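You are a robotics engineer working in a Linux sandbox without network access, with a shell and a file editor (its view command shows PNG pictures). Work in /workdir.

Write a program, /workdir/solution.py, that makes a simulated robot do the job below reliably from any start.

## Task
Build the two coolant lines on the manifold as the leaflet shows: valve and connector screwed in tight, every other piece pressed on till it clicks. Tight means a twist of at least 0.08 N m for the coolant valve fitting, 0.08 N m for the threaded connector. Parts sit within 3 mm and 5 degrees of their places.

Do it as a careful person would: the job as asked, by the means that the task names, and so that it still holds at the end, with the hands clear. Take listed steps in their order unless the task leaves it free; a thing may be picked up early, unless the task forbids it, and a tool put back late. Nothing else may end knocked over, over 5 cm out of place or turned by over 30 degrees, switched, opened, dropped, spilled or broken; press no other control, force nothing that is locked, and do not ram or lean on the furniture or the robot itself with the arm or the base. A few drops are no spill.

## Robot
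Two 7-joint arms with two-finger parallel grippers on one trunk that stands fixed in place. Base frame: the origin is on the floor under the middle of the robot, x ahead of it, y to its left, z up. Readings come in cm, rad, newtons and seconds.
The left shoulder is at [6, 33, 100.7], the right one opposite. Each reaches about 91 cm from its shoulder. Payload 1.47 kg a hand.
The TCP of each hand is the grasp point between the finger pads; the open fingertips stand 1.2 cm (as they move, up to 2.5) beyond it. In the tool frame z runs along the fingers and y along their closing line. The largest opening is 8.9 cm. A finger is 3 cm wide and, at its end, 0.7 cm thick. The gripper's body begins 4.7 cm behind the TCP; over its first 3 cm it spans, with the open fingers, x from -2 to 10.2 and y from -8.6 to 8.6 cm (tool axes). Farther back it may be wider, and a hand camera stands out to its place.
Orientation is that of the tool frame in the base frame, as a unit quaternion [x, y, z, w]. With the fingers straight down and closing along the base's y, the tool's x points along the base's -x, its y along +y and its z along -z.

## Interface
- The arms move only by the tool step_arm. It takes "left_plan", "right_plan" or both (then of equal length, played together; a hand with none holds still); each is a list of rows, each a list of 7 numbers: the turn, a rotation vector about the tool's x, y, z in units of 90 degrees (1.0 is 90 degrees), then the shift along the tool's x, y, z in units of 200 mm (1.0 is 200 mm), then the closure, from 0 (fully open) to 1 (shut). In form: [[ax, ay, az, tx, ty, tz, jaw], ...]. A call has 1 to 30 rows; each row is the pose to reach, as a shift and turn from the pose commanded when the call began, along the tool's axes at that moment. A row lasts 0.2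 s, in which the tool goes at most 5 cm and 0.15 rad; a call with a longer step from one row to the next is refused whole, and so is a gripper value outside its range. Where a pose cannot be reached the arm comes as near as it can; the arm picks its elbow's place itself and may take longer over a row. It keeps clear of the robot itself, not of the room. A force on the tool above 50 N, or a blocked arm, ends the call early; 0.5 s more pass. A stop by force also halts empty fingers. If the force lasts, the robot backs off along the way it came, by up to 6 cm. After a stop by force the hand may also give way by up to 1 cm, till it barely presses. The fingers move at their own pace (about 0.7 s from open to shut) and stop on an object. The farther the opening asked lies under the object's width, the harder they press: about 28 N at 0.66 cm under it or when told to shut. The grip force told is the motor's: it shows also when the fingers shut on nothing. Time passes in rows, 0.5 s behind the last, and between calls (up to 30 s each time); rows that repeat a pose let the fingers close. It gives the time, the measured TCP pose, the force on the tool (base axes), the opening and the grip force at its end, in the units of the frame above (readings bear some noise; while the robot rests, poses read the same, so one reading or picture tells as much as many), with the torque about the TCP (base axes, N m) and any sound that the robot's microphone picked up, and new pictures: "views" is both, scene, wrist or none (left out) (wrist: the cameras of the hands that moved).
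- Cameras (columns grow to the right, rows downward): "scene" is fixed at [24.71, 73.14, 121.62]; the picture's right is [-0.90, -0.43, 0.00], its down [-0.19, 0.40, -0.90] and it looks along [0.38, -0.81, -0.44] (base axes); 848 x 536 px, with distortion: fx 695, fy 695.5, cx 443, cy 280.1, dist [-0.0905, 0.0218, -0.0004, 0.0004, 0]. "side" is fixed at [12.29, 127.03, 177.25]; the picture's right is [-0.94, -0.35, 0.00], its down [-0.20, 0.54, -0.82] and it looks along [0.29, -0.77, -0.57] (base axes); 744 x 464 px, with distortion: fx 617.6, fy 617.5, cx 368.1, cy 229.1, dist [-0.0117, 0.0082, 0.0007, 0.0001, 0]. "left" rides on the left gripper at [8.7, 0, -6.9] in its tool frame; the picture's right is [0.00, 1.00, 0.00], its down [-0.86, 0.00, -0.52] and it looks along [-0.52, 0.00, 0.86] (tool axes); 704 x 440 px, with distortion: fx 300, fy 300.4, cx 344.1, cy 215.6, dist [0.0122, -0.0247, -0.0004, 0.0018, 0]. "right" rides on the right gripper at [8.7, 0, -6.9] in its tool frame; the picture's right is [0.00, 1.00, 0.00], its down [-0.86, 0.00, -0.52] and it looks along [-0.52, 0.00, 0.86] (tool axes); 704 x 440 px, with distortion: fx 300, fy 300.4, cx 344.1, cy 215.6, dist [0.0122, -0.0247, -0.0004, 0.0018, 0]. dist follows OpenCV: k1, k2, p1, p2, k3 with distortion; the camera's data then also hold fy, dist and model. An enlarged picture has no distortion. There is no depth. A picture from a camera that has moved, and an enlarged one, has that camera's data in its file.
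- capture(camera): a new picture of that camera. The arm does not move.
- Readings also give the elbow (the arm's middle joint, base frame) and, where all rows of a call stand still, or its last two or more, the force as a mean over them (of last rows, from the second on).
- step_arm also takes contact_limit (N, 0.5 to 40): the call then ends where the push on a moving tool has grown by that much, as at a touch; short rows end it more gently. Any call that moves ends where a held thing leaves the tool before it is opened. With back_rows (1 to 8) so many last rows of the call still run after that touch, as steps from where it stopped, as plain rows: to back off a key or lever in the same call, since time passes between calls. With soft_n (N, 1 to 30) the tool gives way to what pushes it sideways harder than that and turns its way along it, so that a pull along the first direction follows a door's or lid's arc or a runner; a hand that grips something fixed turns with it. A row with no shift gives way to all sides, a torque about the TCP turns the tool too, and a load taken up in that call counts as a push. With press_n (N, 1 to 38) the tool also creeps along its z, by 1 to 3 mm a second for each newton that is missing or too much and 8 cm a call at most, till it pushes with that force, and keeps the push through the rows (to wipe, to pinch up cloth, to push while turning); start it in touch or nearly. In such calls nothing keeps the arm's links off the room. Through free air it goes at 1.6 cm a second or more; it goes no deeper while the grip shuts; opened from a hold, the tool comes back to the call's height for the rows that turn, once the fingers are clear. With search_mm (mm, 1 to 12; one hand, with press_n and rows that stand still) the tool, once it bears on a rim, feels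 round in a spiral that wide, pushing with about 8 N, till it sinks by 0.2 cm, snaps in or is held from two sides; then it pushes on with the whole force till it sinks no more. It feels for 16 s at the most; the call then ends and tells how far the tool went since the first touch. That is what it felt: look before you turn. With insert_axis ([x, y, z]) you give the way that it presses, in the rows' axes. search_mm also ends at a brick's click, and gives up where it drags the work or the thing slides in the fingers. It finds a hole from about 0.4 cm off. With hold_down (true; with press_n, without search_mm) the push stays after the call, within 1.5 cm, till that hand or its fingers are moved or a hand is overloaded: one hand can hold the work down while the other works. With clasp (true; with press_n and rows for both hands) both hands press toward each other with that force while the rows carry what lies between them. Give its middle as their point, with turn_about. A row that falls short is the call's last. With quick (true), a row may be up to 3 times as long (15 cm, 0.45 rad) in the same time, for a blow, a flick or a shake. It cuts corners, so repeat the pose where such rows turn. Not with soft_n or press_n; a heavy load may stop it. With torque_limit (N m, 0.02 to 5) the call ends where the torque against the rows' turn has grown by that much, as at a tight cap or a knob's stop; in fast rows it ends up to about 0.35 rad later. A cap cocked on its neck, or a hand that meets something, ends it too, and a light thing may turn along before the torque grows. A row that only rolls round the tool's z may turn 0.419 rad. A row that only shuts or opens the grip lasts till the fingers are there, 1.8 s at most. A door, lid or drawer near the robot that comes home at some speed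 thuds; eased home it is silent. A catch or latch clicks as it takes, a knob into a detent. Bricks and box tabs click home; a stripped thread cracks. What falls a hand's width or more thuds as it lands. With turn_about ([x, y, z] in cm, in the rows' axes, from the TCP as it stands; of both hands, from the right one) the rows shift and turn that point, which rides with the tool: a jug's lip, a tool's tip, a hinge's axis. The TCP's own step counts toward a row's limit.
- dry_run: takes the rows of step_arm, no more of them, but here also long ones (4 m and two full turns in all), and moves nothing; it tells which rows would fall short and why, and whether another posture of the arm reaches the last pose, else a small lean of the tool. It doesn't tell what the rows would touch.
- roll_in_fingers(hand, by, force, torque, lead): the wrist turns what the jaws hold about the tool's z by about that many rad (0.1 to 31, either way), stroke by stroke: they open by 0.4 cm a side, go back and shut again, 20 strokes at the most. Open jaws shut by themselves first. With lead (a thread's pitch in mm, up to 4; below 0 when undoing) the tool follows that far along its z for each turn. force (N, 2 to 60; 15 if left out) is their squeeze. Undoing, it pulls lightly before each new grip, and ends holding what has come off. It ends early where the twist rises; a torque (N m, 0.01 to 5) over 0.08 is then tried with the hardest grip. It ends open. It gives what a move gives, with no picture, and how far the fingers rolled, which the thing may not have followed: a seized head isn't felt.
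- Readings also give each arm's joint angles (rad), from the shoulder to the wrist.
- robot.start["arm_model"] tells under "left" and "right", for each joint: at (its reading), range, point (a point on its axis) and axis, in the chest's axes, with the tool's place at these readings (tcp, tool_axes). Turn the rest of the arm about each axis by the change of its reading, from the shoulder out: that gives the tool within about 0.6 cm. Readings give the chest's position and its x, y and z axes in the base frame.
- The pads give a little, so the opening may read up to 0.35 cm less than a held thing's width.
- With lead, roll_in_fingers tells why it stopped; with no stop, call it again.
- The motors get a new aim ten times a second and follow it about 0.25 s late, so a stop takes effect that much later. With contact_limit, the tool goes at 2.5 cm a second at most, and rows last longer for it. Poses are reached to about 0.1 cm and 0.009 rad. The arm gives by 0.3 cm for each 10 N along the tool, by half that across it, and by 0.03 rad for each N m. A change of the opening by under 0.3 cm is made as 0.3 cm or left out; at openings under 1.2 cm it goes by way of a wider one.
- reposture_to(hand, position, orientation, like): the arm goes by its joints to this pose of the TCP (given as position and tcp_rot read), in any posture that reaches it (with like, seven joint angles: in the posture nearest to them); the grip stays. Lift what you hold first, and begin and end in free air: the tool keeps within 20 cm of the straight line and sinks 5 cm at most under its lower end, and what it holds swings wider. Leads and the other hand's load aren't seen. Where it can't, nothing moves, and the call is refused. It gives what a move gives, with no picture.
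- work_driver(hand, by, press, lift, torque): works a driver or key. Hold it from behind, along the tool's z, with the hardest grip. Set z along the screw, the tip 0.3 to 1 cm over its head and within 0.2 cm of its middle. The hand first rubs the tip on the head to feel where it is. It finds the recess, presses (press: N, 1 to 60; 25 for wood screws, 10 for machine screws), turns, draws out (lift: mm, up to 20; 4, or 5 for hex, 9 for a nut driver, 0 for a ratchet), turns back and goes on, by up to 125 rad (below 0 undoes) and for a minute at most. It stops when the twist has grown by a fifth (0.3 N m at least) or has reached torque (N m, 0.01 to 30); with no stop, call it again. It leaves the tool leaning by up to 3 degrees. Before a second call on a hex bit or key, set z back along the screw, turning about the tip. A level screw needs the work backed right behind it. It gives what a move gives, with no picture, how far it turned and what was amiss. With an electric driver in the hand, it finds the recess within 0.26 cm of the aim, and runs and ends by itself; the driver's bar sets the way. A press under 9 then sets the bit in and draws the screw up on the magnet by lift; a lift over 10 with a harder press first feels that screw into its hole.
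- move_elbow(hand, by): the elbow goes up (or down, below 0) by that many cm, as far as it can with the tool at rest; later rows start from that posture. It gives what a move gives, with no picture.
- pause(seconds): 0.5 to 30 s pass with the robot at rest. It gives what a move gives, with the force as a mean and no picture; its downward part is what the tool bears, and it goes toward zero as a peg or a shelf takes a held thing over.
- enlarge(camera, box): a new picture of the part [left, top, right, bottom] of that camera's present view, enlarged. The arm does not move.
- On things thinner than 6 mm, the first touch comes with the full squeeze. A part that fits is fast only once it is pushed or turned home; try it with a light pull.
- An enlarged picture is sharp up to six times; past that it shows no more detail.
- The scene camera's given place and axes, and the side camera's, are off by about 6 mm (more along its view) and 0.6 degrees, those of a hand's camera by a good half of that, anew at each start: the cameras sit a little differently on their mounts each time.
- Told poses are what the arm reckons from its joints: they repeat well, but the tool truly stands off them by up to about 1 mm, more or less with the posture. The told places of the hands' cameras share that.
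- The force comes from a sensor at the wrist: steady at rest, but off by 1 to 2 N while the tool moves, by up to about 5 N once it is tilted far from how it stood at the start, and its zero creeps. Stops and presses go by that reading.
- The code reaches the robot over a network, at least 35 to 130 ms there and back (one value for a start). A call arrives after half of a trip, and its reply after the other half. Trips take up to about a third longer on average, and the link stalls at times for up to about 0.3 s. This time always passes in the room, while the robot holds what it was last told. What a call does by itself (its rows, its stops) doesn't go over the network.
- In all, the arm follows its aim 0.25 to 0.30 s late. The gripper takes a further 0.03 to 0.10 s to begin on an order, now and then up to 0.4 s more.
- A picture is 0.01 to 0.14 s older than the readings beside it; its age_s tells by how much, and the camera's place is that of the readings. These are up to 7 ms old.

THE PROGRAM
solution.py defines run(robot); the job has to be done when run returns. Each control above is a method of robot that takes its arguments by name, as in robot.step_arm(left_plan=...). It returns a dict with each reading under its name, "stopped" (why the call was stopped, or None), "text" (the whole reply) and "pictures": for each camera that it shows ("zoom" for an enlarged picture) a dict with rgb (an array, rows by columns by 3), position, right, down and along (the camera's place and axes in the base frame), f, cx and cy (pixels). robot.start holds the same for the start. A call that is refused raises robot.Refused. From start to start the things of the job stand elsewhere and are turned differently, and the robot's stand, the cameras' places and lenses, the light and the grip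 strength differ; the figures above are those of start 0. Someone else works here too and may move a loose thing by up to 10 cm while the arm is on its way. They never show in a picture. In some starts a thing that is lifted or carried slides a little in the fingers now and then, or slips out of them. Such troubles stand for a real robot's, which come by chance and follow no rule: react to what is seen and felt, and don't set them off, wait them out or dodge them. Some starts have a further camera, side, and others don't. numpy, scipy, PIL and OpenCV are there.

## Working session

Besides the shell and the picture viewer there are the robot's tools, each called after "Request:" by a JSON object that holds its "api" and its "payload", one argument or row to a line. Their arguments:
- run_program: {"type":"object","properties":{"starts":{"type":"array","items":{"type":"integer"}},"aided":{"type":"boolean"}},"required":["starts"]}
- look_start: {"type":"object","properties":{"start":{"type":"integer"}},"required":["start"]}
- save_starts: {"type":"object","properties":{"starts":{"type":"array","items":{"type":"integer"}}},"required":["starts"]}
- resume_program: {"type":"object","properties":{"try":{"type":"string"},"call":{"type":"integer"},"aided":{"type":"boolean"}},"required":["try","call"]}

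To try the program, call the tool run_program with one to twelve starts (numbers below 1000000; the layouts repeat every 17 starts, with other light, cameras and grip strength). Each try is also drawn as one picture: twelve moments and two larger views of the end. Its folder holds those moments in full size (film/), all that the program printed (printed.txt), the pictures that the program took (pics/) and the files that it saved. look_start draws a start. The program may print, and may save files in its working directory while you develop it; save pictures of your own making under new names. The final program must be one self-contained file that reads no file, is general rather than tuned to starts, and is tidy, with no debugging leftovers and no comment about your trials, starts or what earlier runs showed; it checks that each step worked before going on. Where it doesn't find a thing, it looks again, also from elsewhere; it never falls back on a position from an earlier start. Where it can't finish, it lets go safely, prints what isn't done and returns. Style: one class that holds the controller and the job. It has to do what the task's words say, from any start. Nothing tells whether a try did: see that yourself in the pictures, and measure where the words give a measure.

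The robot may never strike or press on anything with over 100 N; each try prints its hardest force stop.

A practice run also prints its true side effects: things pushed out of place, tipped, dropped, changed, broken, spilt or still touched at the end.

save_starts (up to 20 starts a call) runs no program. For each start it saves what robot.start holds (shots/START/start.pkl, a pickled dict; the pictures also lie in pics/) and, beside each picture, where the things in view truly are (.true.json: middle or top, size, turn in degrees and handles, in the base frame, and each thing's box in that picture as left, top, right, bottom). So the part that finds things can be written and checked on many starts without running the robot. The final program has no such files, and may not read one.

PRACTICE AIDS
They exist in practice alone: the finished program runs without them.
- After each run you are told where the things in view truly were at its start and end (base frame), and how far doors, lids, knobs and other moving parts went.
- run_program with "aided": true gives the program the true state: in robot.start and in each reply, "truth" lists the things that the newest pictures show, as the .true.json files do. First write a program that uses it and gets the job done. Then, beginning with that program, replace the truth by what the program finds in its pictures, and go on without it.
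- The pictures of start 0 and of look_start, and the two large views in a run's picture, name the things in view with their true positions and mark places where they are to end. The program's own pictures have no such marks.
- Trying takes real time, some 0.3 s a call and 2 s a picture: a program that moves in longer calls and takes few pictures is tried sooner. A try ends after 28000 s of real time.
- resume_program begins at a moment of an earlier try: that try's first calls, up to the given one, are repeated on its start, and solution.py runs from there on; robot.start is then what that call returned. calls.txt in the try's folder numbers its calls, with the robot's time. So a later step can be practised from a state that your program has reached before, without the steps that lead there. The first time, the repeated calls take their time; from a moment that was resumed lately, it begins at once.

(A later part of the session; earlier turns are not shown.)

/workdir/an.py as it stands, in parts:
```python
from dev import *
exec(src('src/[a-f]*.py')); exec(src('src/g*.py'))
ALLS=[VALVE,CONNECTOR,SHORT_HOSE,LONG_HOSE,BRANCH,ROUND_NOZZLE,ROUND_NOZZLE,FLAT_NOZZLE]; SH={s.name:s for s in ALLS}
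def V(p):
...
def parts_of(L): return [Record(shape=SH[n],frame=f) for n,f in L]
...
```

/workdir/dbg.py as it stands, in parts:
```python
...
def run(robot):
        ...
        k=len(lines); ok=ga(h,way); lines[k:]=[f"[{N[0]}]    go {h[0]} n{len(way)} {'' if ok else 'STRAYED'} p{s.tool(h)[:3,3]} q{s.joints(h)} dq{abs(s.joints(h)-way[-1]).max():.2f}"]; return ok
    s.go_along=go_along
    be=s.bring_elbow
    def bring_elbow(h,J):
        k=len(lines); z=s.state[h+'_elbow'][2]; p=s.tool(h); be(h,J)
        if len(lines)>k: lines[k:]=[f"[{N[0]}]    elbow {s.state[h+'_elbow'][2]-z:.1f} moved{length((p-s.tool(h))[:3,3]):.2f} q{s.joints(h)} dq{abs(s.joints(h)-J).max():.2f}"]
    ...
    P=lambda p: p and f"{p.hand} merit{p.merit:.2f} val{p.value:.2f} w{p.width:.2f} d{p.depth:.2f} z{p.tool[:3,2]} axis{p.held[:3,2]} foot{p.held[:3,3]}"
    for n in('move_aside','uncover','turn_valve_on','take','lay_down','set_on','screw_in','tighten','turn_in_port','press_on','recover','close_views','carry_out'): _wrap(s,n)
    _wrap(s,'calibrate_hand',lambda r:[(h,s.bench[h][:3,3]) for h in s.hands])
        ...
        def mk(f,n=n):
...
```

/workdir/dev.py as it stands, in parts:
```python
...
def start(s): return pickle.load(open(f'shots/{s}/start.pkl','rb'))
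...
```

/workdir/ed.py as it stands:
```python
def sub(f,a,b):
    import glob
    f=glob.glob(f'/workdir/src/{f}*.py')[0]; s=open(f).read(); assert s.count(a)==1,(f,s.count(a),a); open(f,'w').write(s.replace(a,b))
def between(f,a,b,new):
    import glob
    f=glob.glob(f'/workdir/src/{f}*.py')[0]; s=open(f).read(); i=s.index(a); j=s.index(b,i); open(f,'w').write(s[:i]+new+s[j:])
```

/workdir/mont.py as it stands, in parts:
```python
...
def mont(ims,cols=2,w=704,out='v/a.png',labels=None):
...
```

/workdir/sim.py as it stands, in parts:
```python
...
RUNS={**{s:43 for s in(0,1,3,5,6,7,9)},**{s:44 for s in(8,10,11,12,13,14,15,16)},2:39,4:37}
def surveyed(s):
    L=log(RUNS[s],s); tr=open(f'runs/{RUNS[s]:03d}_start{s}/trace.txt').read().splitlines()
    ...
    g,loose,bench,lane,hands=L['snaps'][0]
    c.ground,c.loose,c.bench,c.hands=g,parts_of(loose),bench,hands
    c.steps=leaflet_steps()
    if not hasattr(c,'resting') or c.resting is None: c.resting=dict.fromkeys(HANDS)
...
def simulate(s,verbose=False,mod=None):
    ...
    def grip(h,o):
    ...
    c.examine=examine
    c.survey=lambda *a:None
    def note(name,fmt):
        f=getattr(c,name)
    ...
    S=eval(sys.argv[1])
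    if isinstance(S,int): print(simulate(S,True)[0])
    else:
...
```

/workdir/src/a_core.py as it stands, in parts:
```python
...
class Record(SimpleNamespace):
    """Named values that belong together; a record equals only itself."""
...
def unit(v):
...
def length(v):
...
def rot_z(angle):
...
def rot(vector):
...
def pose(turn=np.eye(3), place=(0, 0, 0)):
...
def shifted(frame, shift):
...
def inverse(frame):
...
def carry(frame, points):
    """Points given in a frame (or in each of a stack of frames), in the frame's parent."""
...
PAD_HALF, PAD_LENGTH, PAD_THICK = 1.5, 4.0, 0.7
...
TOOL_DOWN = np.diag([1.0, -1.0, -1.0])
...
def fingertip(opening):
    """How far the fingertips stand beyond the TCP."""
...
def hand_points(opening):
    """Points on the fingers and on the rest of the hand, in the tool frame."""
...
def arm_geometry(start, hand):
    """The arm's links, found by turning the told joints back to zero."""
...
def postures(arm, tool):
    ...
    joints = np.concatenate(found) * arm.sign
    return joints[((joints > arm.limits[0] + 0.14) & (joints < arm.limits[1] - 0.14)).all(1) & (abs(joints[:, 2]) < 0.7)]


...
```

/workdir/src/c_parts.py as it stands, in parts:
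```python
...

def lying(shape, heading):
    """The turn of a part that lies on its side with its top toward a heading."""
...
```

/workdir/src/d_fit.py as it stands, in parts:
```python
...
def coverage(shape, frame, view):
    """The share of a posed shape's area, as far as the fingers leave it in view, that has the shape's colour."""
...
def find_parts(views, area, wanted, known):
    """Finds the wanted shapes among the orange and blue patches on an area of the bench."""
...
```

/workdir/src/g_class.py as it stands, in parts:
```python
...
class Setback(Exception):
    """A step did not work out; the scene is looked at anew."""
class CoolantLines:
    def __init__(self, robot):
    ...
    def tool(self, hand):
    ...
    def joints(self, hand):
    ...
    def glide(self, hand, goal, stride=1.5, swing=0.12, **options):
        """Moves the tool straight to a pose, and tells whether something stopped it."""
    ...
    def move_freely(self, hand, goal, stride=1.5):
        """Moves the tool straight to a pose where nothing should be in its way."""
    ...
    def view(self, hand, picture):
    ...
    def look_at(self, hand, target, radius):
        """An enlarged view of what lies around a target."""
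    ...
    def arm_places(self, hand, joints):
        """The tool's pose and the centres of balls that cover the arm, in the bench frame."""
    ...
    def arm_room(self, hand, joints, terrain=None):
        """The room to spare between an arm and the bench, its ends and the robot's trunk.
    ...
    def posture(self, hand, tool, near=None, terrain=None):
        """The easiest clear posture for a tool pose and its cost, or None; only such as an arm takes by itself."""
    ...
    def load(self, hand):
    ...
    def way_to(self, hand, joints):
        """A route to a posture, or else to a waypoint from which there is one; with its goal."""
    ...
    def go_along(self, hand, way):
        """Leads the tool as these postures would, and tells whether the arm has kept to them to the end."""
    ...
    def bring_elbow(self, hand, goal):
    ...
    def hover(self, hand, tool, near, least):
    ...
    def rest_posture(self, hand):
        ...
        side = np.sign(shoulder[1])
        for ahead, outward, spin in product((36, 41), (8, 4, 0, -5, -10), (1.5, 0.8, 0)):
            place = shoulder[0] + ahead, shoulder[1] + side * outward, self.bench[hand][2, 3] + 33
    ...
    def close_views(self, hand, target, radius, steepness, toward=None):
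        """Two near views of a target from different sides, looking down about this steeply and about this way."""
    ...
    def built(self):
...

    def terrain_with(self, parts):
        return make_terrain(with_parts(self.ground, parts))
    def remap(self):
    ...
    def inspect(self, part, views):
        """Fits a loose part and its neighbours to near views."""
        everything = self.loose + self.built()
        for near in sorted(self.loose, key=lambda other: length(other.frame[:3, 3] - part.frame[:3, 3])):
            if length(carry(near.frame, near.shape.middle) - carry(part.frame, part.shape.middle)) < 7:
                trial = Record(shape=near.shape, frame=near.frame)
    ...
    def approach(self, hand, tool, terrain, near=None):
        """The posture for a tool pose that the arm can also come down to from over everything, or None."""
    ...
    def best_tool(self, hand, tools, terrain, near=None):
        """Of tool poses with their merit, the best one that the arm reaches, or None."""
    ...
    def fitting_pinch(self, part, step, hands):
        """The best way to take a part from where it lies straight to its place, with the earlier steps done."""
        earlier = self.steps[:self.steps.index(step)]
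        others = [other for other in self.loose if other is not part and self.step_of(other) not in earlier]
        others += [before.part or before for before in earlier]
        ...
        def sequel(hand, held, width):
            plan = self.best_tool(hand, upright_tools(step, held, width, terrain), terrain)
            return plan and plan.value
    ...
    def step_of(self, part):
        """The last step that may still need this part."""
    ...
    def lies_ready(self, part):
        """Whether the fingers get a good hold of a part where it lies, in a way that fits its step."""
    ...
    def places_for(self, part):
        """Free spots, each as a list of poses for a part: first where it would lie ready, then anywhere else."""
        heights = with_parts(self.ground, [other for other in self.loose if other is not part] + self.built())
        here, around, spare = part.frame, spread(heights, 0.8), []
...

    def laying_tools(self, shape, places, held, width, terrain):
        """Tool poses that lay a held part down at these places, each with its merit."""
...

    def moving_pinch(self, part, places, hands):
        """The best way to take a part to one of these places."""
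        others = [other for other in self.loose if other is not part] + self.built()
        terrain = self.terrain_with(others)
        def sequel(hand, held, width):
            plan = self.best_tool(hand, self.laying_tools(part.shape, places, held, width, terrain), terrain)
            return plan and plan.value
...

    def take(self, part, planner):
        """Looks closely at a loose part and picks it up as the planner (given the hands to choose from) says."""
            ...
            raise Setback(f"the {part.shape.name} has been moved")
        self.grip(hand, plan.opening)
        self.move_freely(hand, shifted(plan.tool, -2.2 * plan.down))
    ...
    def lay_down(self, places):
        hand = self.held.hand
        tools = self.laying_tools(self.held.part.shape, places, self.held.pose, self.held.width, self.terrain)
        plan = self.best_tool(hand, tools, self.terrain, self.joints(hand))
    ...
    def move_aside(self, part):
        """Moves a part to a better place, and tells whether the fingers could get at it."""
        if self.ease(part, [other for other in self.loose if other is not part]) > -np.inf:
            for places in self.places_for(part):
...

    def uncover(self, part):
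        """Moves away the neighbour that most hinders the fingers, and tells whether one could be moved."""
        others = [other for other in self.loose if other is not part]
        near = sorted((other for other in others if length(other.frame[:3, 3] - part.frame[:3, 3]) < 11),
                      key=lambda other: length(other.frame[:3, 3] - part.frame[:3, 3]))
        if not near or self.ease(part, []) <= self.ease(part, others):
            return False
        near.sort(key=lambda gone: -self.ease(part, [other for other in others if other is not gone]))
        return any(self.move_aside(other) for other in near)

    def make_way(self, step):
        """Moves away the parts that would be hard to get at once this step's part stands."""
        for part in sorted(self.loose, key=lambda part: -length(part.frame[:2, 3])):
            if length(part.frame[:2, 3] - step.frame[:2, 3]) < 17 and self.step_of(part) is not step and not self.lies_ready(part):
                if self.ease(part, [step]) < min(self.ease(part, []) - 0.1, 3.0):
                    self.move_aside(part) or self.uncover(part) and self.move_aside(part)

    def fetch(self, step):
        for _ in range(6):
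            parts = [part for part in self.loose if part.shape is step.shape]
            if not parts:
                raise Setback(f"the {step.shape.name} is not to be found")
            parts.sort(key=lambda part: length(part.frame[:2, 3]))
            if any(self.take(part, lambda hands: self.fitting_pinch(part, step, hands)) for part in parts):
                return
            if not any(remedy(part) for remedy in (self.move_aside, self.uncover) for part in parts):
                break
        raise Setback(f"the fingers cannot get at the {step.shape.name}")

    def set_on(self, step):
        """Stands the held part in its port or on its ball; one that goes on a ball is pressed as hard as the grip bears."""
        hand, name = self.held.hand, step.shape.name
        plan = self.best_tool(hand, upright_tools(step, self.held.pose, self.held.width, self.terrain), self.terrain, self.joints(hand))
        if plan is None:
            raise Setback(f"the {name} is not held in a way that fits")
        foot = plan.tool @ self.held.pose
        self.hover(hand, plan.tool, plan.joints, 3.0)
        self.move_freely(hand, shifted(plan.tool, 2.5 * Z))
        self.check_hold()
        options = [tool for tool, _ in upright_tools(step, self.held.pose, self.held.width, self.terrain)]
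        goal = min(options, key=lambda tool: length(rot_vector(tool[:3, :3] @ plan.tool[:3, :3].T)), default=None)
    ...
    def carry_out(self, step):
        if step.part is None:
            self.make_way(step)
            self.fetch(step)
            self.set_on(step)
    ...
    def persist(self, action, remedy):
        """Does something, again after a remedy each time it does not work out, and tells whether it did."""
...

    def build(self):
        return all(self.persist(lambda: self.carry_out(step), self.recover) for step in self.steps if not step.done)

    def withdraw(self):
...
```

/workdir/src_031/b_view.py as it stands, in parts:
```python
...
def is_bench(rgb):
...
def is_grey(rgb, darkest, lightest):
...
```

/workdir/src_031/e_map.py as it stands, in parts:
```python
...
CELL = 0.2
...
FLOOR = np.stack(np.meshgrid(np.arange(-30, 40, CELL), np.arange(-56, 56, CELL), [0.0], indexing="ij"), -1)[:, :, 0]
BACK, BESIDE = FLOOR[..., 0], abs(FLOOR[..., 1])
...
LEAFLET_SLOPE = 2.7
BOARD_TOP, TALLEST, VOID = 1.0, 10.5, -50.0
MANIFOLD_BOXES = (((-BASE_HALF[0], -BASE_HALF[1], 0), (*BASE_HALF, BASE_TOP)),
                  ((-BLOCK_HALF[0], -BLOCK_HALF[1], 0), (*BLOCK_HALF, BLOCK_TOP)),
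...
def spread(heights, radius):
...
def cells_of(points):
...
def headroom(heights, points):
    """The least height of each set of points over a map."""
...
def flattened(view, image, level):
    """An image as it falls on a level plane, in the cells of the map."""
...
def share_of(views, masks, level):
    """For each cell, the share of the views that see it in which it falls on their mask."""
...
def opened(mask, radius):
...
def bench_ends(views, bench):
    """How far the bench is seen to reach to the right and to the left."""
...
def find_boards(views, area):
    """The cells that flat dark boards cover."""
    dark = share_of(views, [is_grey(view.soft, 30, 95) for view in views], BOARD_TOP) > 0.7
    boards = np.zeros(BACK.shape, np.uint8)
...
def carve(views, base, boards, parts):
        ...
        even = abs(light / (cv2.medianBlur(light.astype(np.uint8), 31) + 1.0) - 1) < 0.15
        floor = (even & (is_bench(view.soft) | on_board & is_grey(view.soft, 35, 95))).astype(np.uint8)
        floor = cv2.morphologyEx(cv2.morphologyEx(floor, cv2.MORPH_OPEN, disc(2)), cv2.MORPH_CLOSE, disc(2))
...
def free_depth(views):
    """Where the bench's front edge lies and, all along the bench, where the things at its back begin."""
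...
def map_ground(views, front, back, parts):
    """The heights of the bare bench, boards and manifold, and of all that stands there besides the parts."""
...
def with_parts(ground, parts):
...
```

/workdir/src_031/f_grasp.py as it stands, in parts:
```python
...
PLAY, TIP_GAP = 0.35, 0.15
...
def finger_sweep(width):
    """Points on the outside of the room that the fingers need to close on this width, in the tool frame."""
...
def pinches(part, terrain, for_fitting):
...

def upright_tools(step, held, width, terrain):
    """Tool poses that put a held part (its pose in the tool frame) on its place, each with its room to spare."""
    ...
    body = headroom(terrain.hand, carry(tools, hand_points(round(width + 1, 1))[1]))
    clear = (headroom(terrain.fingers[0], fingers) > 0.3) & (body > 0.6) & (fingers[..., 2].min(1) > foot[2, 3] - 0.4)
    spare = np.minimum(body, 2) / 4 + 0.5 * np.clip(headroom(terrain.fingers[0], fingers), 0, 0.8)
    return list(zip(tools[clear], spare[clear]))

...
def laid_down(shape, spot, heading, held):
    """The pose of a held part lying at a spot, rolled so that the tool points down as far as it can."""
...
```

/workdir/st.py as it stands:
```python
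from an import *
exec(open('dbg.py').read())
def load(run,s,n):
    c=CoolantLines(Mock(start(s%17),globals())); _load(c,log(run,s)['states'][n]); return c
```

View /workdir/v/a.png

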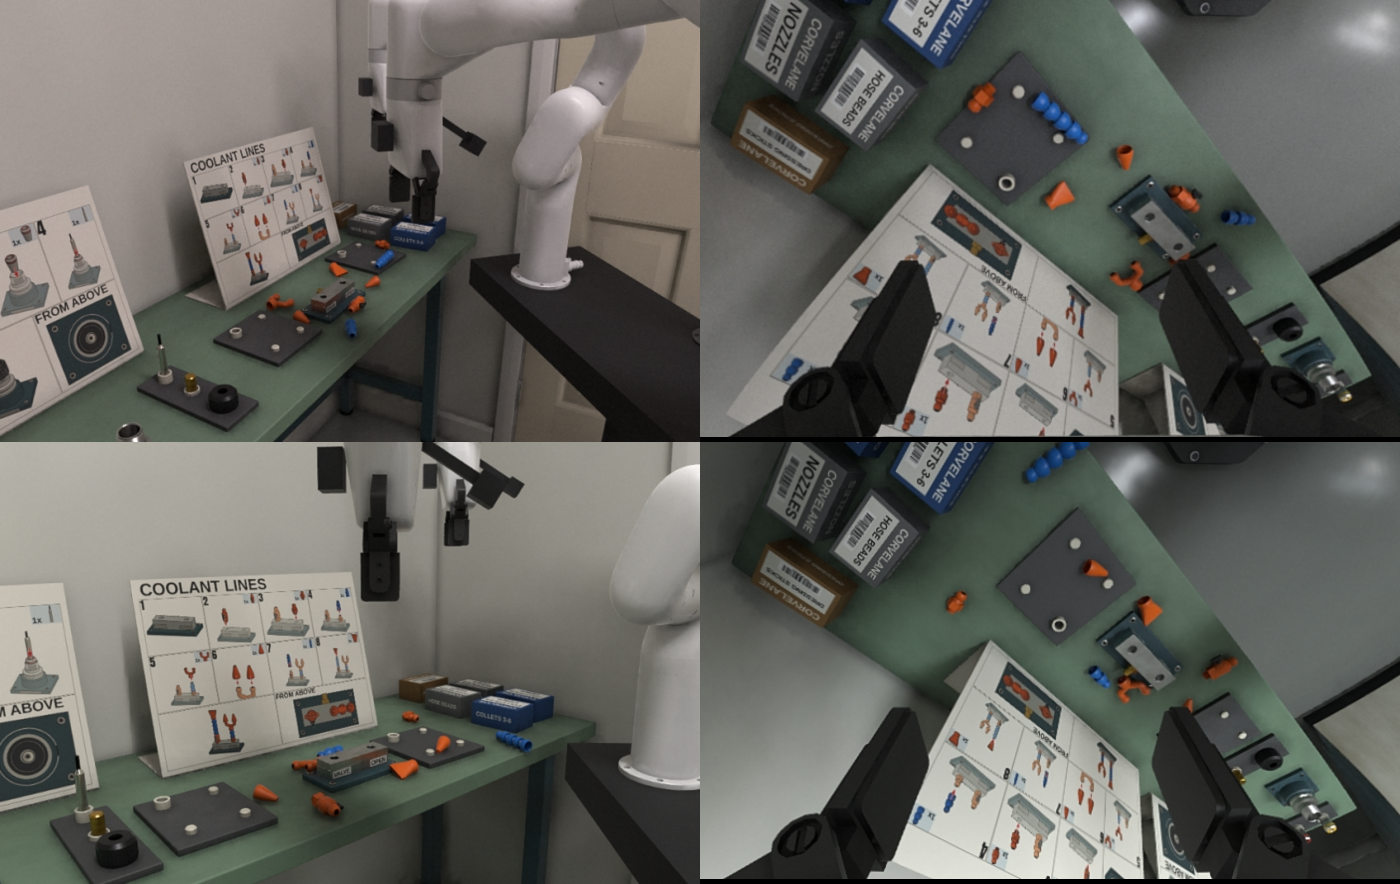

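```bash
cd /workdir && python - <<'EOF'
from ed import *
sub('a',"""    return joints[((joints > arm.limits[0] + 0.14) & (joints < arm.limits[1] - 0.14)).all(1) & (abs(joints[:, 2]) < 0.7)]""",
"""    allowed = ((joints > arm.limits[0] + 0.14) & (joints < arm.limits[1] - 0.14)).all(1)
    return joints[allowed & (joints[:, 1] * arm.sign[1] > -0.9) & (abs(joints[:, 2]) < 0.7)]""")
sub('g',"product((36, 41), (8, 4, 0, -5, -10), (1.5, 0.8, 0))","product((36, 41, 46, 51), (8, 4, 0, -5, -10), (1.5, 0.8, 0))")
s=open('sim.py').read()
s=s.replace("def surveyed(s):","""def survey_views(s):
    P=log(RUNS[s],s)['pics']; i=[p['tag'] for p in P].index('survey'); out=[]
    while i<len(P) and P[i]['tag']=='survey': out.append(V(P[i])); i+=1
    return out
def resurvey(s):
    views=survey_views(s); front,back=free_depth(views)
    loose=find_parts(views,(BACK>front-2)&(BACK<back+1)&(BESIDE<48),ALLS,[])
    pickle.dump((map_ground(views,front,back,loose),[(p.shape.name,p.frame) for p in loose],bench_ends(views,pose())),open(f'/tmp/sv{s}.pkl','wb'))
    return s,len(loose),bench_ends(views,pose()),round(front,1)
def surveyed(s):""")
s=s.replace("    c.ground,c.loose,c.bench,c.hands=g,parts_of(loose),bench,hands\n","    g,loose,ends=pickle.load(open(f'/tmp/sv{s}.pkl','rb')); c.ends=np.sort([*c.ends,*ends])[[0,-1]]\n    c.ground,c.loose,c.bench,c.hands=g,parts_of(loose),bench,hands\n")
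s=s.replace("    if isinstance(S,int)","    if len(sys.argv)>2:\n        from multiprocessing import Pool\n        print(Pool(2).map(resurvey,S))\n    elif isinstance(S,int)")
open('sim.py','w').write(s)
EOF
cat > t26.py <<'EOF'
from sim import *
print(surveyed.__name__, start(0)['arm_model']['right']['range'], arm_geometry(start(0),'right').sign)
ims=[]
for s in (6,8):
    views=survey_views(s)
    dark = share_of(views, [is_grey(view.soft, 30, 95) for view in views], BOARD_TOP)
    bare = np.max([flattened(view, is_bench(view.soft) & view.open, 0) for view in views], 0)
    w=sum(flattened(v,v.open,1.0) for v in views)
    rgb=sum(flattened(v,v.rgb*v.open[...,None],1.0) for v in views)/(w[...,None]+1e-3)
    f=lambda a:np.clip(a,0,255).astype(np.uint8)[70:330][::-1,::-1]
    ims+=[f(rgb[...,::-1]*1.5),f(np.dstack([dark,bare,dark])*255)]
mont(ims,2,800)
EOF
export OMP_NUM_THREADS=1 OPENBLAS_NUM_THREADS=1; python t26.py
```

```text
surveyed [[-3.05433, 3.05433], [-2.02458, 2.05949], [-3.05433, 3.05433], [-0.05236, 3.15905], [-3.05433, 3.05433], [-1.65806, 3.10669], [-3.05433, 3.05433]] [1. 1. 1. 1. 1. 1. 1.]
```

View /workdir/v/a.png

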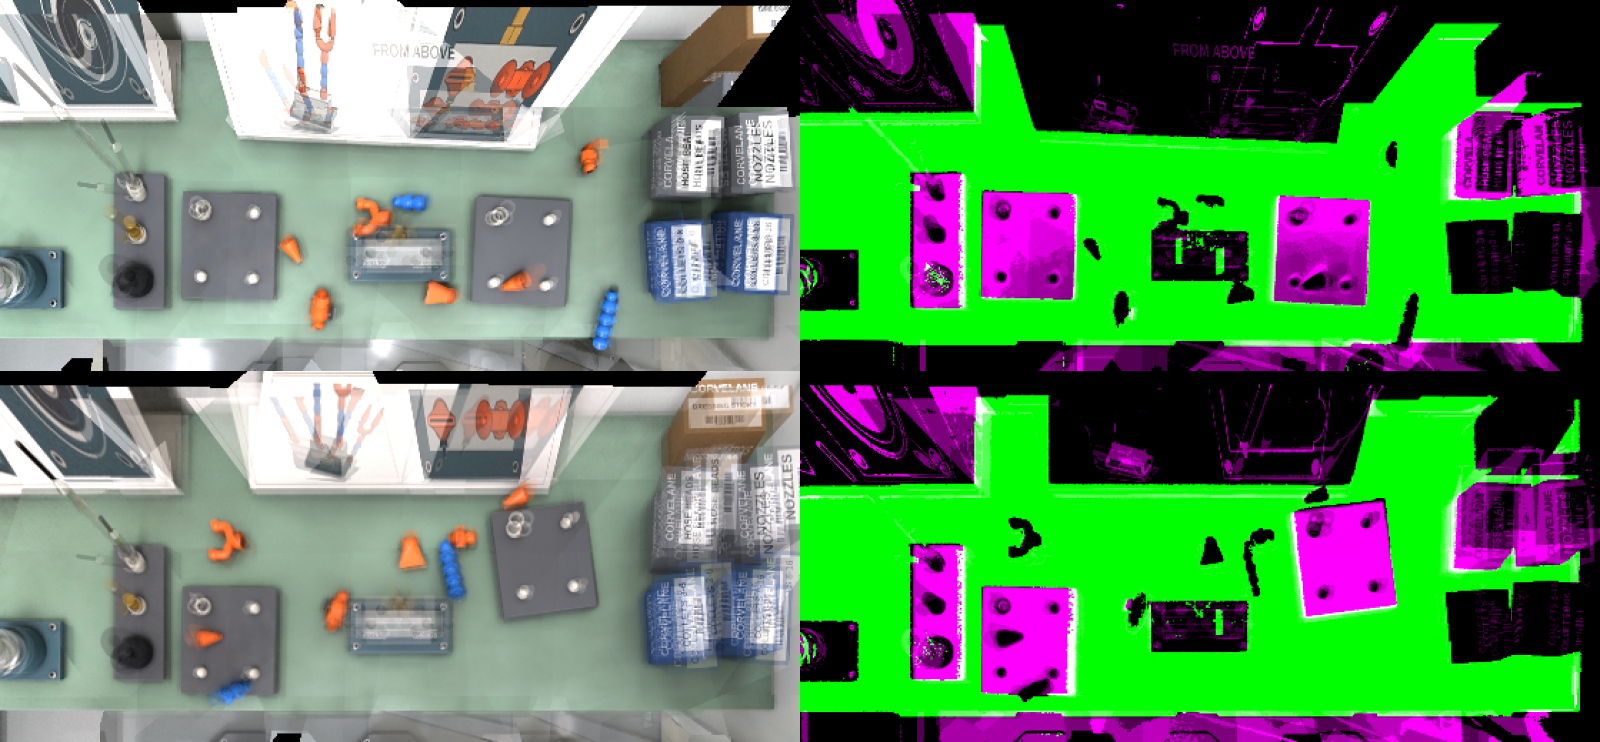

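```bash
cd /workdir && cat > t27.py <<'EOF'
from sim import *
for s in range(17):
    views=survey_views(s); front,back=free_depth(views); area=(BACK>front)&(BACK<back)&(BESIDE<30)
    dark = share_of(views, [is_grey(view.soft, 30, 125) for view in views], BOARD_TOP)>0.5
    B=opened(dark&area&(length(FLOOR)>9),1.5)
    L=[];C=[]
    for v in views:
        m=B&(flattened(v,v.open,1.0)>0.99)
        if m.sum()>500:
            px=flattened(v,v.soft,1.0)[m]; l=px.mean(1); L.append(np.percentile(l,[5,50,85])); C.append(np.percentile(np.ptp(px,axis=1)/l,[50,85]))
    L=np.array(L);C=np.array(C)
    print(s,int(B.sum()*CELL**2),'light',L[:,0].min().round(),np.median(L[:,1]).round(),L[:,2].max().round(),'chroma',np.median(C[:,0]).round(3),C[:,1].max().round(3))
EOF
export OMP_NUM_THREADS=1 OPENBLAS_NUM_THREADS=1; python t27.py
```

```text
0 304 light 37.0 63.0 94.0 chroma 0.034 0.065
1 312 light 50.0 70.0 90.0 chroma 0.048 0.074
2 316 light 45.0 72.0 82.0 chroma 0.036 0.059
3 289 light 52.0 71.0 89.0 chroma 0.049 0.066
4 296 light 48.0 69.0 96.0 chroma 0.071 0.095
5 345 light 47.0 75.0 93.0 chroma 0.036 0.053
6 291 light 56.0 80.0 106.0 chroma 0.075 0.089
7 303 light 55.0 72.0 102.0 chroma 0.047 0.074
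8 297 light 45.0 70.0 87.0 chroma 0.05 0.07
9 332 light 52.0 71.0 102.0 chroma 0.07 0.095
10 340 light 46.0 76.0 99.0 chroma 0.048 0.071
11 275 light 39.0 65.0 86.0 chroma 0.059 0.088
12 327 light 52.0 85.0 98.0 chroma 0.04 0.065
13 288 light 40.0 72.0 93.0 chroma 0.038 0.063
14 350 light 40.0 66.0 94.0 chroma 0.044 0.062
15 335 light 46.0 73.0 94.0 chroma 0.046 0.065
16 294 light 36.0 70.0 83.0 chroma 0.033 0.067
```

```bash
cd /workdir && python - <<'EOF'
from ed import *
sub('e',"[is_grey(view.soft, 30, 95) for view in views], BOARD_TOP) > 0.7","[is_grey(view.soft, *BOARD_LIGHT) for view in views], BOARD_TOP) > 0.65")
sub('e',"is_grey(view.soft, 35, 95)","is_grey(view.soft, *BOARD_LIGHT)")
sub('e',"BOARD_TOP, TALLEST, VOID = 1.0, 10.5, -50.0\n","BOARD_TOP, BOARD_LIGHT = 1.0, (32, 118)\nTALLEST, VOID = 10.5, -50.0\n")
sub('f','''def upright_tools(''','''def slides(part, heights):
    """Shifts by which a part can slide over a map, each with its pose at the end."""
    low, skin = -spread(-heights, 0.5), carry(part.frame, part.shape.skin[::3])
    least = min(0, headroom(low, skin)) - 0.25
    for heading, distance in product(np.radians(np.arange(0, 360, 22.5)), (2.5, 5.0, 8.0)):
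        shift = distance * rot_z(heading) @ X
        path = skin + np.linspace(0, 1, 14)[:, None, None] * shift
        if headroom(low, path).min() > least and low[cells_of(path[-1].mean(0) + 2.5 * unit(shift))] >= 0:
            yield shift, shifted(part.frame, shift - max(0, headroom(heights, path[-1])) * Z)


def pushing_tools(part, shift, terrain, with_part):
    """Tool poses from which the shut fingertips push a part along by a shift, each with its merit."""
    fingers, body = hand_points(0.0)
    skin, path = carry(part.frame, part.shape.skin), np.linspace(0, 1, 10)[:, None, None, None] * (shift + 0.5 * unit(shift))
    tips = skin.mean(0) * [1, 1, 0] - np.arange(0.5, part.shape.radius + 3, 0.25)[:, None] * unit(shift)
    found = []
    for spin, lean in product(np.radians([0, 90, 180, 270]), (0 * X, 0.4 * X, -0.4 * X, 0.4 * Y, -0.4 * Y, -0.7 * Y)):
        turn = rot(lean) @ rot_z(np.arctan2(shift[1], shift[0]) + spin) @ TOOL_DOWN
        tools = pose(turn, tips - fingertip(0) * turn[:, 2])
        rise = TIP_GAP - headroom(terrain.fingers[1], carry(tools, fingers[::2]) + path).min(0)
        tools = shifted(tools, np.maximum(rise, TIP_GAP)[:, None] * Z)
        own = carry(inverse(tools), skin[::3] - 0.7 * unit(shift))
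        bite = np.minimum(np.minimum(PAD_HALF - abs(own[..., 0]), PAD_THICK - abs(own[..., 1]) + 0.3), fingertip(0) - own[..., 2])
        clear = ((headroom(with_part.fingers[1], carry(tools, fingers)) > 0.1) & (bite.max(1) > 0.25)
                 & (headroom(terrain.hand, carry(tools, body) + path).min(0) > 0.5))
        found += [(tool, -0.5 * length(lean) - 0.5 * up) for tool, up in zip(tools[clear][:1], rise[clear])]
    return found


def upright_tools(''')
between('g','''    def uncover(self, part):''','''    def set_on(self, step):''','''    def uncover(self, part):
        """Moves away a neighbour that hinders the fingers, and tells whether one could be moved."""
        alone = self.ease(part, [])
        eases = {other: self.ease(part, [other]) for other in self.others(part) if distance_between(other, part) < 12}
        return any(self.move_aside(other) for other in sorted(eases, key=eases.get) if eases[other] < alone - 0.1)

    def best_push(self, part, hands):
        """The best way for one of the hands to push a part to where the fingers get at it, or None."""
        others = self.others(part) + self.built()
        terrain, plans = self.terrain_with(others), []
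        for shift, frame in slides(part, with_parts(self.ground, others)):
            ease = max((pinch.merit for pinch in pinches(Record(shape=part.shape, frame=frame), terrain, False)), default=0)
            tools = pushing_tools(part, shift, terrain, self.terrain) if ease > 1 else []
            for hand in hands:
                plan = self.best_tool(hand, tools, self.terrain)
                if plan and self.posture(hand, shifted(plan.tool, shift), plan.joints, terrain):
                    value = plan.value + ease - 0.08 * length(shift) + 0.03 * (shift @ unit(frame[:3, 3]))
                    plans.append(Record(tool=plan.tool, joints=plan.joints, hand=hand, shift=shift, value=value))
        return max(plans, key=lambda plan: plan.value, default=None)

    def nudge(self, part):
        """Pushes a part out of a tight place with the fingertips, and tells whether there was a way."""
        plan = self.plan_closely(part, lambda hands: self.best_push(part, hands))
        if plan is None:
            return False
        hand = plan.hand
        self.grip(hand, 0.0)
        self.move_freely(hand, shifted(plan.tool, 2.5 * Z))
        if not self.glide(hand, plan.tool, 0.25, contact_limit=3):
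            self.glide(hand, shifted(plan.tool, plan.shift + 0.5 * unit(plan.shift)), 0.3, contact_limit=5)
            self.glide(hand, shifted(self.tool(hand), -0.3 * unit(plan.shift)))
        self.rise(hand, 4.0)
        self.survey()
        return True

    def lay_out(self):
        """Moves the parts so that each lies ready for its step, while nothing stands in the way yet."""
        dealt_with = []
        for _ in range(16):
            part = next((part for part in self.loose if part not in dealt_with and not self.lies_ready(part)), None)
            if part is None:
                return
            if self.move_aside(part) or not (self.uncover(part) or self.nudge(part)):
                dealt_with.append(part)

    def fetch(self, step):
        for _ in range(6):
            parts = [part for part in self.loose if part.shape is step.shape]
            if not parts:
                raise Setback(f"the {step.shape.name} is not to be found")
            parts.sort(key=lambda part: length(part.frame[:2, 3]))
            if any(self.take(part, lambda hands: self.fitting_pinch(part, step, hands)) for part in parts):
                return
            if not any(remedy(part) for remedy in (self.move_aside, self.uncover, self.nudge) for part in parts):
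                break
        raise Setback(f"the fingers cannot get at the {step.shape.name}")

''')
between('g','''    def take(self, part, planner):''','''        self.grip(hand, plan.opening)''','''    def plan_closely(self, part, planner):
        """Looks closely at a loose part and brings the hand above it, as the planner (given the hands) says."""
        plan = planner(self.hands)
        if plan is None:
            return None
        hand, middle = plan.hand, middle_of(part)
        self.inspect(part, self.close_views(hand, middle, 7.0, 0.87))
        plan = planner([hand])
        if plan:
            self.hover(hand, plan.tool, plan.joints, 5.5)
            if coverage(part.shape, part.frame, self.look_at(hand, middle, 7.0)) < 0.7:
                raise Setback(f"the {part.shape.name} has been moved")
        return plan

    def take(self, part, planner):
        """Picks up a loose part as the planner says, and tells whether it found a way."""
        plan = self.plan_closely(part, planner)
        if plan is None:
            return False
        hand = plan.hand
''')
sub('g',"            self.make_way(step)\n","")
sub('g','''    def build(self):
''','''    def build(self):
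        self.persist(self.lay_out, self.recover)
''')
sub('g','''    def terrain_with(self, parts):''','''    def others(self, part):
        return [other for other in self.loose if other is not part]

    def terrain_with(self, parts):''')
import glob
f=glob.glob('src/g*.py')[0]; s=open(f).read()
s=s.replace("others = [other for other in self.loose if other is not part] + self.built()","others = self.others(part) + self.built()")
s=s.replace("with_parts(self.ground, [other for other in self.loose if other is not part] + self.built())","with_parts(self.ground, self.others(part) + self.built())")
s=s.replace("self.ease(part, [other for other in self.loose if other is not part])","self.ease(part, self.others(part))")
s=s.replace("[other for other in self.loose if other is not part and self.step_of(other) not in earlier]","[other for other in self.others(part) if self.step_of(other) not in earlier]")
s=s.replace("""        for near in sorted(self.loose, key=lambda other: length(other.frame[:3, 3] - part.frame[:3, 3])):
            if length(carry(near.frame, near.shape.middle) - carry(part.frame, part.shape.middle)) < 7:""","""        for near in sorted(self.loose, key=lambda other: distance_between(other, part)):
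            if distance_between(near, part) < 7:""")
open(f,'w').write(s)
sub('c','''def lying(shape, heading):''','''def middle_of(part):
    return carry(part.frame, part.shape.middle)


def distance_between(part, other):
    return length(middle_of(part) - middle_of(other))


def lying(shape, heading):''')
s=open('sim.py').read()
s=s.replace("    c.survey=lambda *a:None\n","""    pushed=[None]; bpu=c.best_push
    def best_push(part,hands):
        p=bpu(part,hands); pushed[0]=p and (part,p); return p
    c.best_push=best_push
    def survey(*a):
        if pushed[0]:
            part,p=pushed[0]; pushed[0]=None; f=shifted(part.frame,p.shift); H=with_parts(c.ground,c.others(part))
            part.frame=shifted(f,-max(0,headroom(H,carry(f,part.shape.skin)))*Z); c.remap(); out.append(f'push:{part.shape.name[:3]}{p.shift[:2].round()}')
    c.survey=survey
""")
open('sim.py','w').write(s)
s=open('dbg.py').read()
s=s.replace("for n in('move_aside',","for n in('nudge','move_aside',")
open('dbg.py','w').write(s)
EOF
export OMP_NUM_THREADS=1 OPENBLAS_NUM_THREADS=1; time python sim.py 'range(17)' r
```

```text
[(0, 8, array([-53.,  75.]), np.float64(-12.6)), (1, 8, array([-53.,  74.]), np.float64(-12.6)), (2, 8, array([-53.,  75.]), np.float64(-12.4)), (3, 8, array([-53.,  69.]), np.float64(-12.2)), (4, 8, array([-53.,  75.]), np.float64(-12.4)), (5, 8, array([-53.,  74.]), np.float64(-12.4)), (6, 8, array([-53.,  74.]), np.float64(-12.4)), (7, 8, array([-53.,  75.]), np.float64(-12.6)), (8, 8, array([-53.,  65.]), np.float64(-12.4)), (9, 8, array([-53.,  76.]), np.float64(-12.8)), (10, 8, array([-53.,  74.]), np.float64(-12.4)), (11, 8, array([-53.,  75.]), np.float64(-12.6)), (12, 8, array([-53.,  75.]), np.float64(-12.6)), (13, 8, array([-53.,  65.]), np.float64(-12.6)),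 (14, 8, array([-53.,  74.]), np.float64(-12.4)), (15, 8, array([-53.,  75.]), np.float64(-12.6)), (16, 8, array([-53.,  65.]), np.float64(-12.6))]
real	1m47.350s
user	3m23.086s
sys	0m1.572s
```

```bash
cd /workdir && export OMP_NUM_THREADS=1 OPENBLAS_NUM_THREADS=1; time timeout 570 python sim.py '[4,5,6,7,8,9,10,12,15,2]'
```

```text
 4 OK  rows3177 cpu45 y-40.5 lane-40.2 mv:bra mv:rou push:rou[-8.  0.] mv:con mv:val mv:sho VAL CON SHO BRA ROU ROU LON FLA
 5 OK  rows5571 cpu188 y-41.1 lane-40.2 mv:bra mv:val mv:lon mv:rou mv:rou mv:rou mv:rou mv:rou mv:rou mv:rou mv:rou mv:rou mv:rou mv:rou mv:rou mv:rou VAL mv:rou mv:rou mv:rou mv:rou mv:rou mv:rou !the fingers cannot get at the connector. mv:rou mv:rou mv:rou mv:rou mv:rou mv:rou !the fingers cannot get at the connector. mv:con CON SHO BRA ROU ROU LON !the flat nozzle is not held in a way that fits. mv:fla FLA
 6 OK  rows3271 cpu50 y-38.3 lane-40.2 push:bra[ 1. -2.] mv:bra mv:fla mv:rou mv:rou VAL CON SHO mv:bra BRA ROU ROU LON FLA
 7 OK  rows2992 cpu41 y-37.0 lane-40.2 mv:bra mv:rou mv:con mv:sho VAL CON SHO BRA ROU ROU LON FLA
 8 BAD rows2210 cpu40 y-32.2 lane-40.2 mv:val mv:rou mv:fla VAL CON SHO BRA ROU !the fingers cannot get at the round nozzle. !the fingers cannot get at the round nozzle. !the fingers cannot get at the round nozzle.
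 9 BAD rows1084 cpu19 y-33.4 lane-40.2 mv:fla mv:rou mv:rou !no place to lay the connector down. !no place to lay the connector down. !no place to lay the connector down. VAL !the connector is not to be found. !the connector is not to be found. !the connector is not to be found.
10 OK  rows3114 cpu64 y-41.2 lane-41.2 push:bra[-2. -5.] mv:bra mv:val mv:con mv:lon VAL CON SHO BRA ROU ROU LON FLA
12 OK  rows3342 cpu46 y-32.1 lane-40.2 mv:bra mv:val mv:fla mv:rou mv:rou mv:con VAL CON SHO BRA ROU ROU LON FLA
15 BAD rows4082 cpu73 y-41.2 lane-40.2 mv:bra mv:val push:rou[2. 0.] mv:rou mv:rou !the arm does not take the posture. !the arm does not take the posture. !the arm does not take the posture. VAL CON SHO BRA ROU ROU mv:lon LON mv:fla !the flat nozzle is not held in a way that fits. mv:fla mv:fla !the flat nozzle is not held in a way that fits. mv:fla mv:fla mv:fla !the flat nozzle is not held in a way that fits. !no place to lay the flat nozzle down. !no place to lay the flat nozzle down. !no place to lay the flat nozzle down.
 2 OK  rows2979 cpu34 y-39.9 lane-40.2 mv:bra mv:fla mv:con VAL CON SHO BRA ROU ROU LON FLA
real	5m20.437s
user	10m2.682s
sys	0m1.017s
```

```bash
cd /workdir && cat > t28.py <<'EOF'
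from sim import *
from st import _save
s=int(sys.argv[1]); pat=sys.argv[2]
class Stop(BaseException): pass
box={}
def init(self,m):
    if pat in m:
        f=sys._getframe(1); box['locals']=[]
        while f:
            box['locals'].append((f.f_code.co_name,dict(f.f_locals))); f=f.f_back
        raise Stop()
    Exception.__init__(self,m)
Setback.__init__=init
try: simulate(s,False,lambda c:box.update(c=c))
except Stop: pass
c=box['c']; L=dict(box['locals'][::-1]); print([n for n,_ in box['locals']])
exec(open(sys.argv[3]).read())
EOF
cat > /tmp/d1.py <<'EOF'
l=L.get('lay_down') or L['set_on']; h=c.held.hand
tools=l['tools'] if 'tools' in l else upright_tools(l['step'],c.held.pose,c.held.width,c.terrain)
print(h,len(tools),c.held.pose,c.joints(h),l.get('places'))
for t,m in tools[:10]:
    a=c.posture(h,t,None,c.terrain); b=c.posture(h,t,c.joints(h),c.terrain)
    print(t[:3,3],t[:3,2],m,a and a.joints,b and b.joints,bool(c.approach(h,t,c.terrain)),bool(c.approach(h,t,c.terrain,c.joints(h))), a and c.arm_room(h,a.joints,c.terrain))
EOF
export OMP_NUM_THREADS=1 OPENBLAS_NUM_THREADS=1; python t28.py 9 'no place to lay' /tmp/d1.py > /tmp/a.txt 2>&1 & python t28.py 15 'not held' /tmp/d1.py > /tmp/b.txt 2>&1; wait; cat /tmp/a.txt /tmp/b.txt
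```

```text
['lay_down', 'g', 'move_aside', 'lay_out', 'persist', 'build', 'simulate', '<module>']
right 0 [[-0.004  0.336 -0.942  3.8  ]
 [ 1.     0.013 -0.     0.   ]
 [ 0.012 -0.942 -0.336  2.827]
 [ 0.     0.     0.     1.   ]] [-0.557  0.155  0.063  2.392 -0.017  0.596 -0.611] [(array([11.6, -9.8,  0. ]), np.float64(3.141592653589793)), (array([11.6, -9.8,  0. ]), np.float64(1.5707963267948966)), (array([11.6, -9.8,  0. ]), np.float64(4.71238898038469)), (array([11.6, -9.8,  0. ]), np.float64(2.356194490192345)), (array([11.6, -9.8,  0. ]), np.float64(3.9269908169872414))]
['set_on', 'carry_out', 'g', '<lambda>', 'persist', '<genexpr>', 'build', 'simulate', '<module>']
left 0 [[ 0.    -0.423 -0.906  3.903]
 [ 1.     0.    -0.     0.   ]
 [-0.    -0.906  0.423  0.611]
 [ 0.     0.     0.     1.   ]] [ 0.02   1.151  0.484  0.872 -0.552  1.047 -2.696] None
```

```bash
cd /workdir && python - <<'EOF'
from ed import *
sub('f',"def upright_tools(step, held, width, terrain):","def upright_tools(step, held, width, terrain, margin=0.0):")
sub('f',"""    clear = (headroom(terrain.fingers[0], fingers) > 0.3) & (body > 0.6) & (fingers[..., 2].min(1) > foot[2, 3] - 0.4)
    spare = np.minimum(body, 2) / 4 + 0.5 * np.clip(headroom(terrain.fingers[0], fingers), 0, 0.8)
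""","""    room = headroom(terrain.fingers[0], fingers)
    clear = np.min([room - 0.1, (body - 0.2) / 2, fingers[..., 2].min(1) - foot[2, 3] + 0.65], 0) > margin
    spare = np.minimum(body, 2) / 4 + 0.5 * np.clip(room, 0, 0.8)
""")
sub('g',"upright_tools(step, held, width, terrain), terrain)","upright_tools(step, held, width, terrain, 0.25), terrain)")
between('g','''    def laying_tools(''','''    def moving_pinch(''','')
sub('g',"self.best_tool(hand, self.laying_tools(part.shape, places, held, width, terrain), terrain)","self.best_tool(hand, laying_tools(part.shape, places, held, width, terrain, 0.5), terrain)")
sub('g',"self.laying_tools(self.held.part.shape, places, self.held.pose, self.held.width, self.terrain)","laying_tools(self.held.part.shape, places, self.held.pose, self.held.width, self.terrain, 2.5)")
open('src/f_grasp.py','a').write('''@@''')
sub('f','''
@@''','''
def laying_tools(shape, places, held, width, terrain, highest):
    """Tool poses that leave a held part at most this high over one of these places, each with its merit."""
    tools = []
    for rank, (spot, heading) in enumerate(places):
        tool = laid_down(shape, spot, heading, held) @ inverse(held)
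        drop = max(0, TIP_GAP - headroom(terrain.fingers[2], carry(tool, finger_sweep(round(width, 1)))),
                   0.6 - headroom(terrain.hand, carry(tool, hand_points(round(width + 1, 1))[1])))
        if drop < highest:
            tools.append((shifted(tool, drop * Z), -0.1 * rank - 2 * drop))
    return tools


''')
EOF
tail -22 src/f_grasp.py | head -12
cat > /tmp/d2.py <<'EOF'
l=L['travel']; h=l['hand']; J=l['joints']; print(h,'goal',J,'now',c.joints(h),c.arm_places(h,J)[0][:3,3],c.arm_room(h,J))
for i in range(3):
    way,goal=c.way_to(h,J); print(goal is J,goal,'end',way[-1],len(way)); print(c.go_along(h,way),c.joints(h)); c.bring_elbow(h,goal); print(c.joints(h))
EOF
cat > /tmp/d3.py <<'EOF'
part=L['fetch']['parts'][0]; others=c.others(part)+c.built(); T=c.terrain_with(others)
for shift,frame in slides(part,with_parts(c.ground,others)):
    e=max((p.merit for p in pinches(Record(shape=part.shape,frame=frame),T,False)),default=0); tools=pushing_tools(part,shift,T,c.terrain)
    print(shift,round(e,2),len(tools),[bool(c.best_tool(h,tools,c.terrain)) for h in c.hands])
print(part.frame)
EOF
export OMP_NUM_THREADS=1 OPENBLAS_NUM_THREADS=1; python t28.py 15 'does not take' /tmp/d2.py > /tmp/a.txt 2>&1 & python t28.py 8 'cannot get at' /tmp/d3.py > /tmp/b.txt 2>&1; wait; cat /tmp/a.txt /tmp/b.txt
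```

```text
def laid_down(shape, spot, heading, held):
    """The pose of a held part lying at a spot, rolled so that the tool points down as far as it can."""
    turns = lying(shape, heading) @ rot_z(np.radians([0, 180] if shape.wide else np.arange(0, 360, 5)))
    turn = turns[(turns @ held[:3, :3].T)[:, 2, 2].argmin()]
    middle = spot - ((shape.skin - shape.middle) @ turn[2]).min() * Z
    return pose(turn, middle - turn @ shape.middle)


def laying_tools(shape, places, held, width, terrain, highest):
    """Tool poses that leave a held part at most this high over one of these places, each with its merit."""
['travel', 'hover', 'plan_closely', 'take', 'move_aside', 'lay_out', 'persist', 'build', 'simulate', '<module>']
left goal [ 0.861  0.691 -0.088  1.832  1.757 -0.487 -1.   ] now [ 1.396  0.729 -0.882  2.216 -0.046 -0.122  0.96 ] [-7.435  0.749  8.762] 12.345158350292905
True [ 0.861  0.691 -0.088  1.832  1.757 -0.487 -1.   ] end [ 1.396  0.729 -0.88   2.216 -0.037 -0.122  0.952] 8
True [ 1.396  0.729 -0.882  2.216 -0.047 -0.122  0.961]
[ 1.396  0.729 -0.882  2.216 -0.047 -0.122  0.961]
True [ 0.861  0.691 -0.088  1.832  1.757 -0.487 -1.   ] end [ 1.396  0.729 -0.881  2.216 -0.037 -0.122  0.953] 8
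True [ 1.396  0.729 -0.882  2.216 -0.047 -0.122  0.961]
[ 1.396  0.729 -0.882  2.216 -0.047 -0.122  0.961]
True [ 0.861  0.691 -0.088  1.832  1.757 -0.487 -1.   ] end [ 1.396  0.729 -0.881  2.216 -0.038 -0.122  0.953] 8
True [ 1.396  0.729 -0.882  2.216 -0.048 -0.122  0.962]
[ 1.396  0.729 -0.882  2.216 -0.048 -0.122  0.962]
['fetch', 'carry_out', 'g', '<lambda>', 'persist', '<genexpr>', 'build', 'simulate', '<module>']
[0.  2.5 0. ] 0 3 [False, True]
[0. 5. 0.] 0 3 [False, True]
[0. 8. 0.] 0 1 [False, True]
[-0.957  2.31   0.   ] 0 1 [False, True]
[-0.  -2.5  0. ] 0 2 [False, True]
[-0. -5.  0.] 0 2 [False, True]
[[ -0.952  -0.089  -0.292  18.52 ]
 [ -0.303   0.16    0.94  -17.651]
 [ -0.037   0.983  -0.18    1.191]
 [  0.      0.      0.      1.   ]]
```

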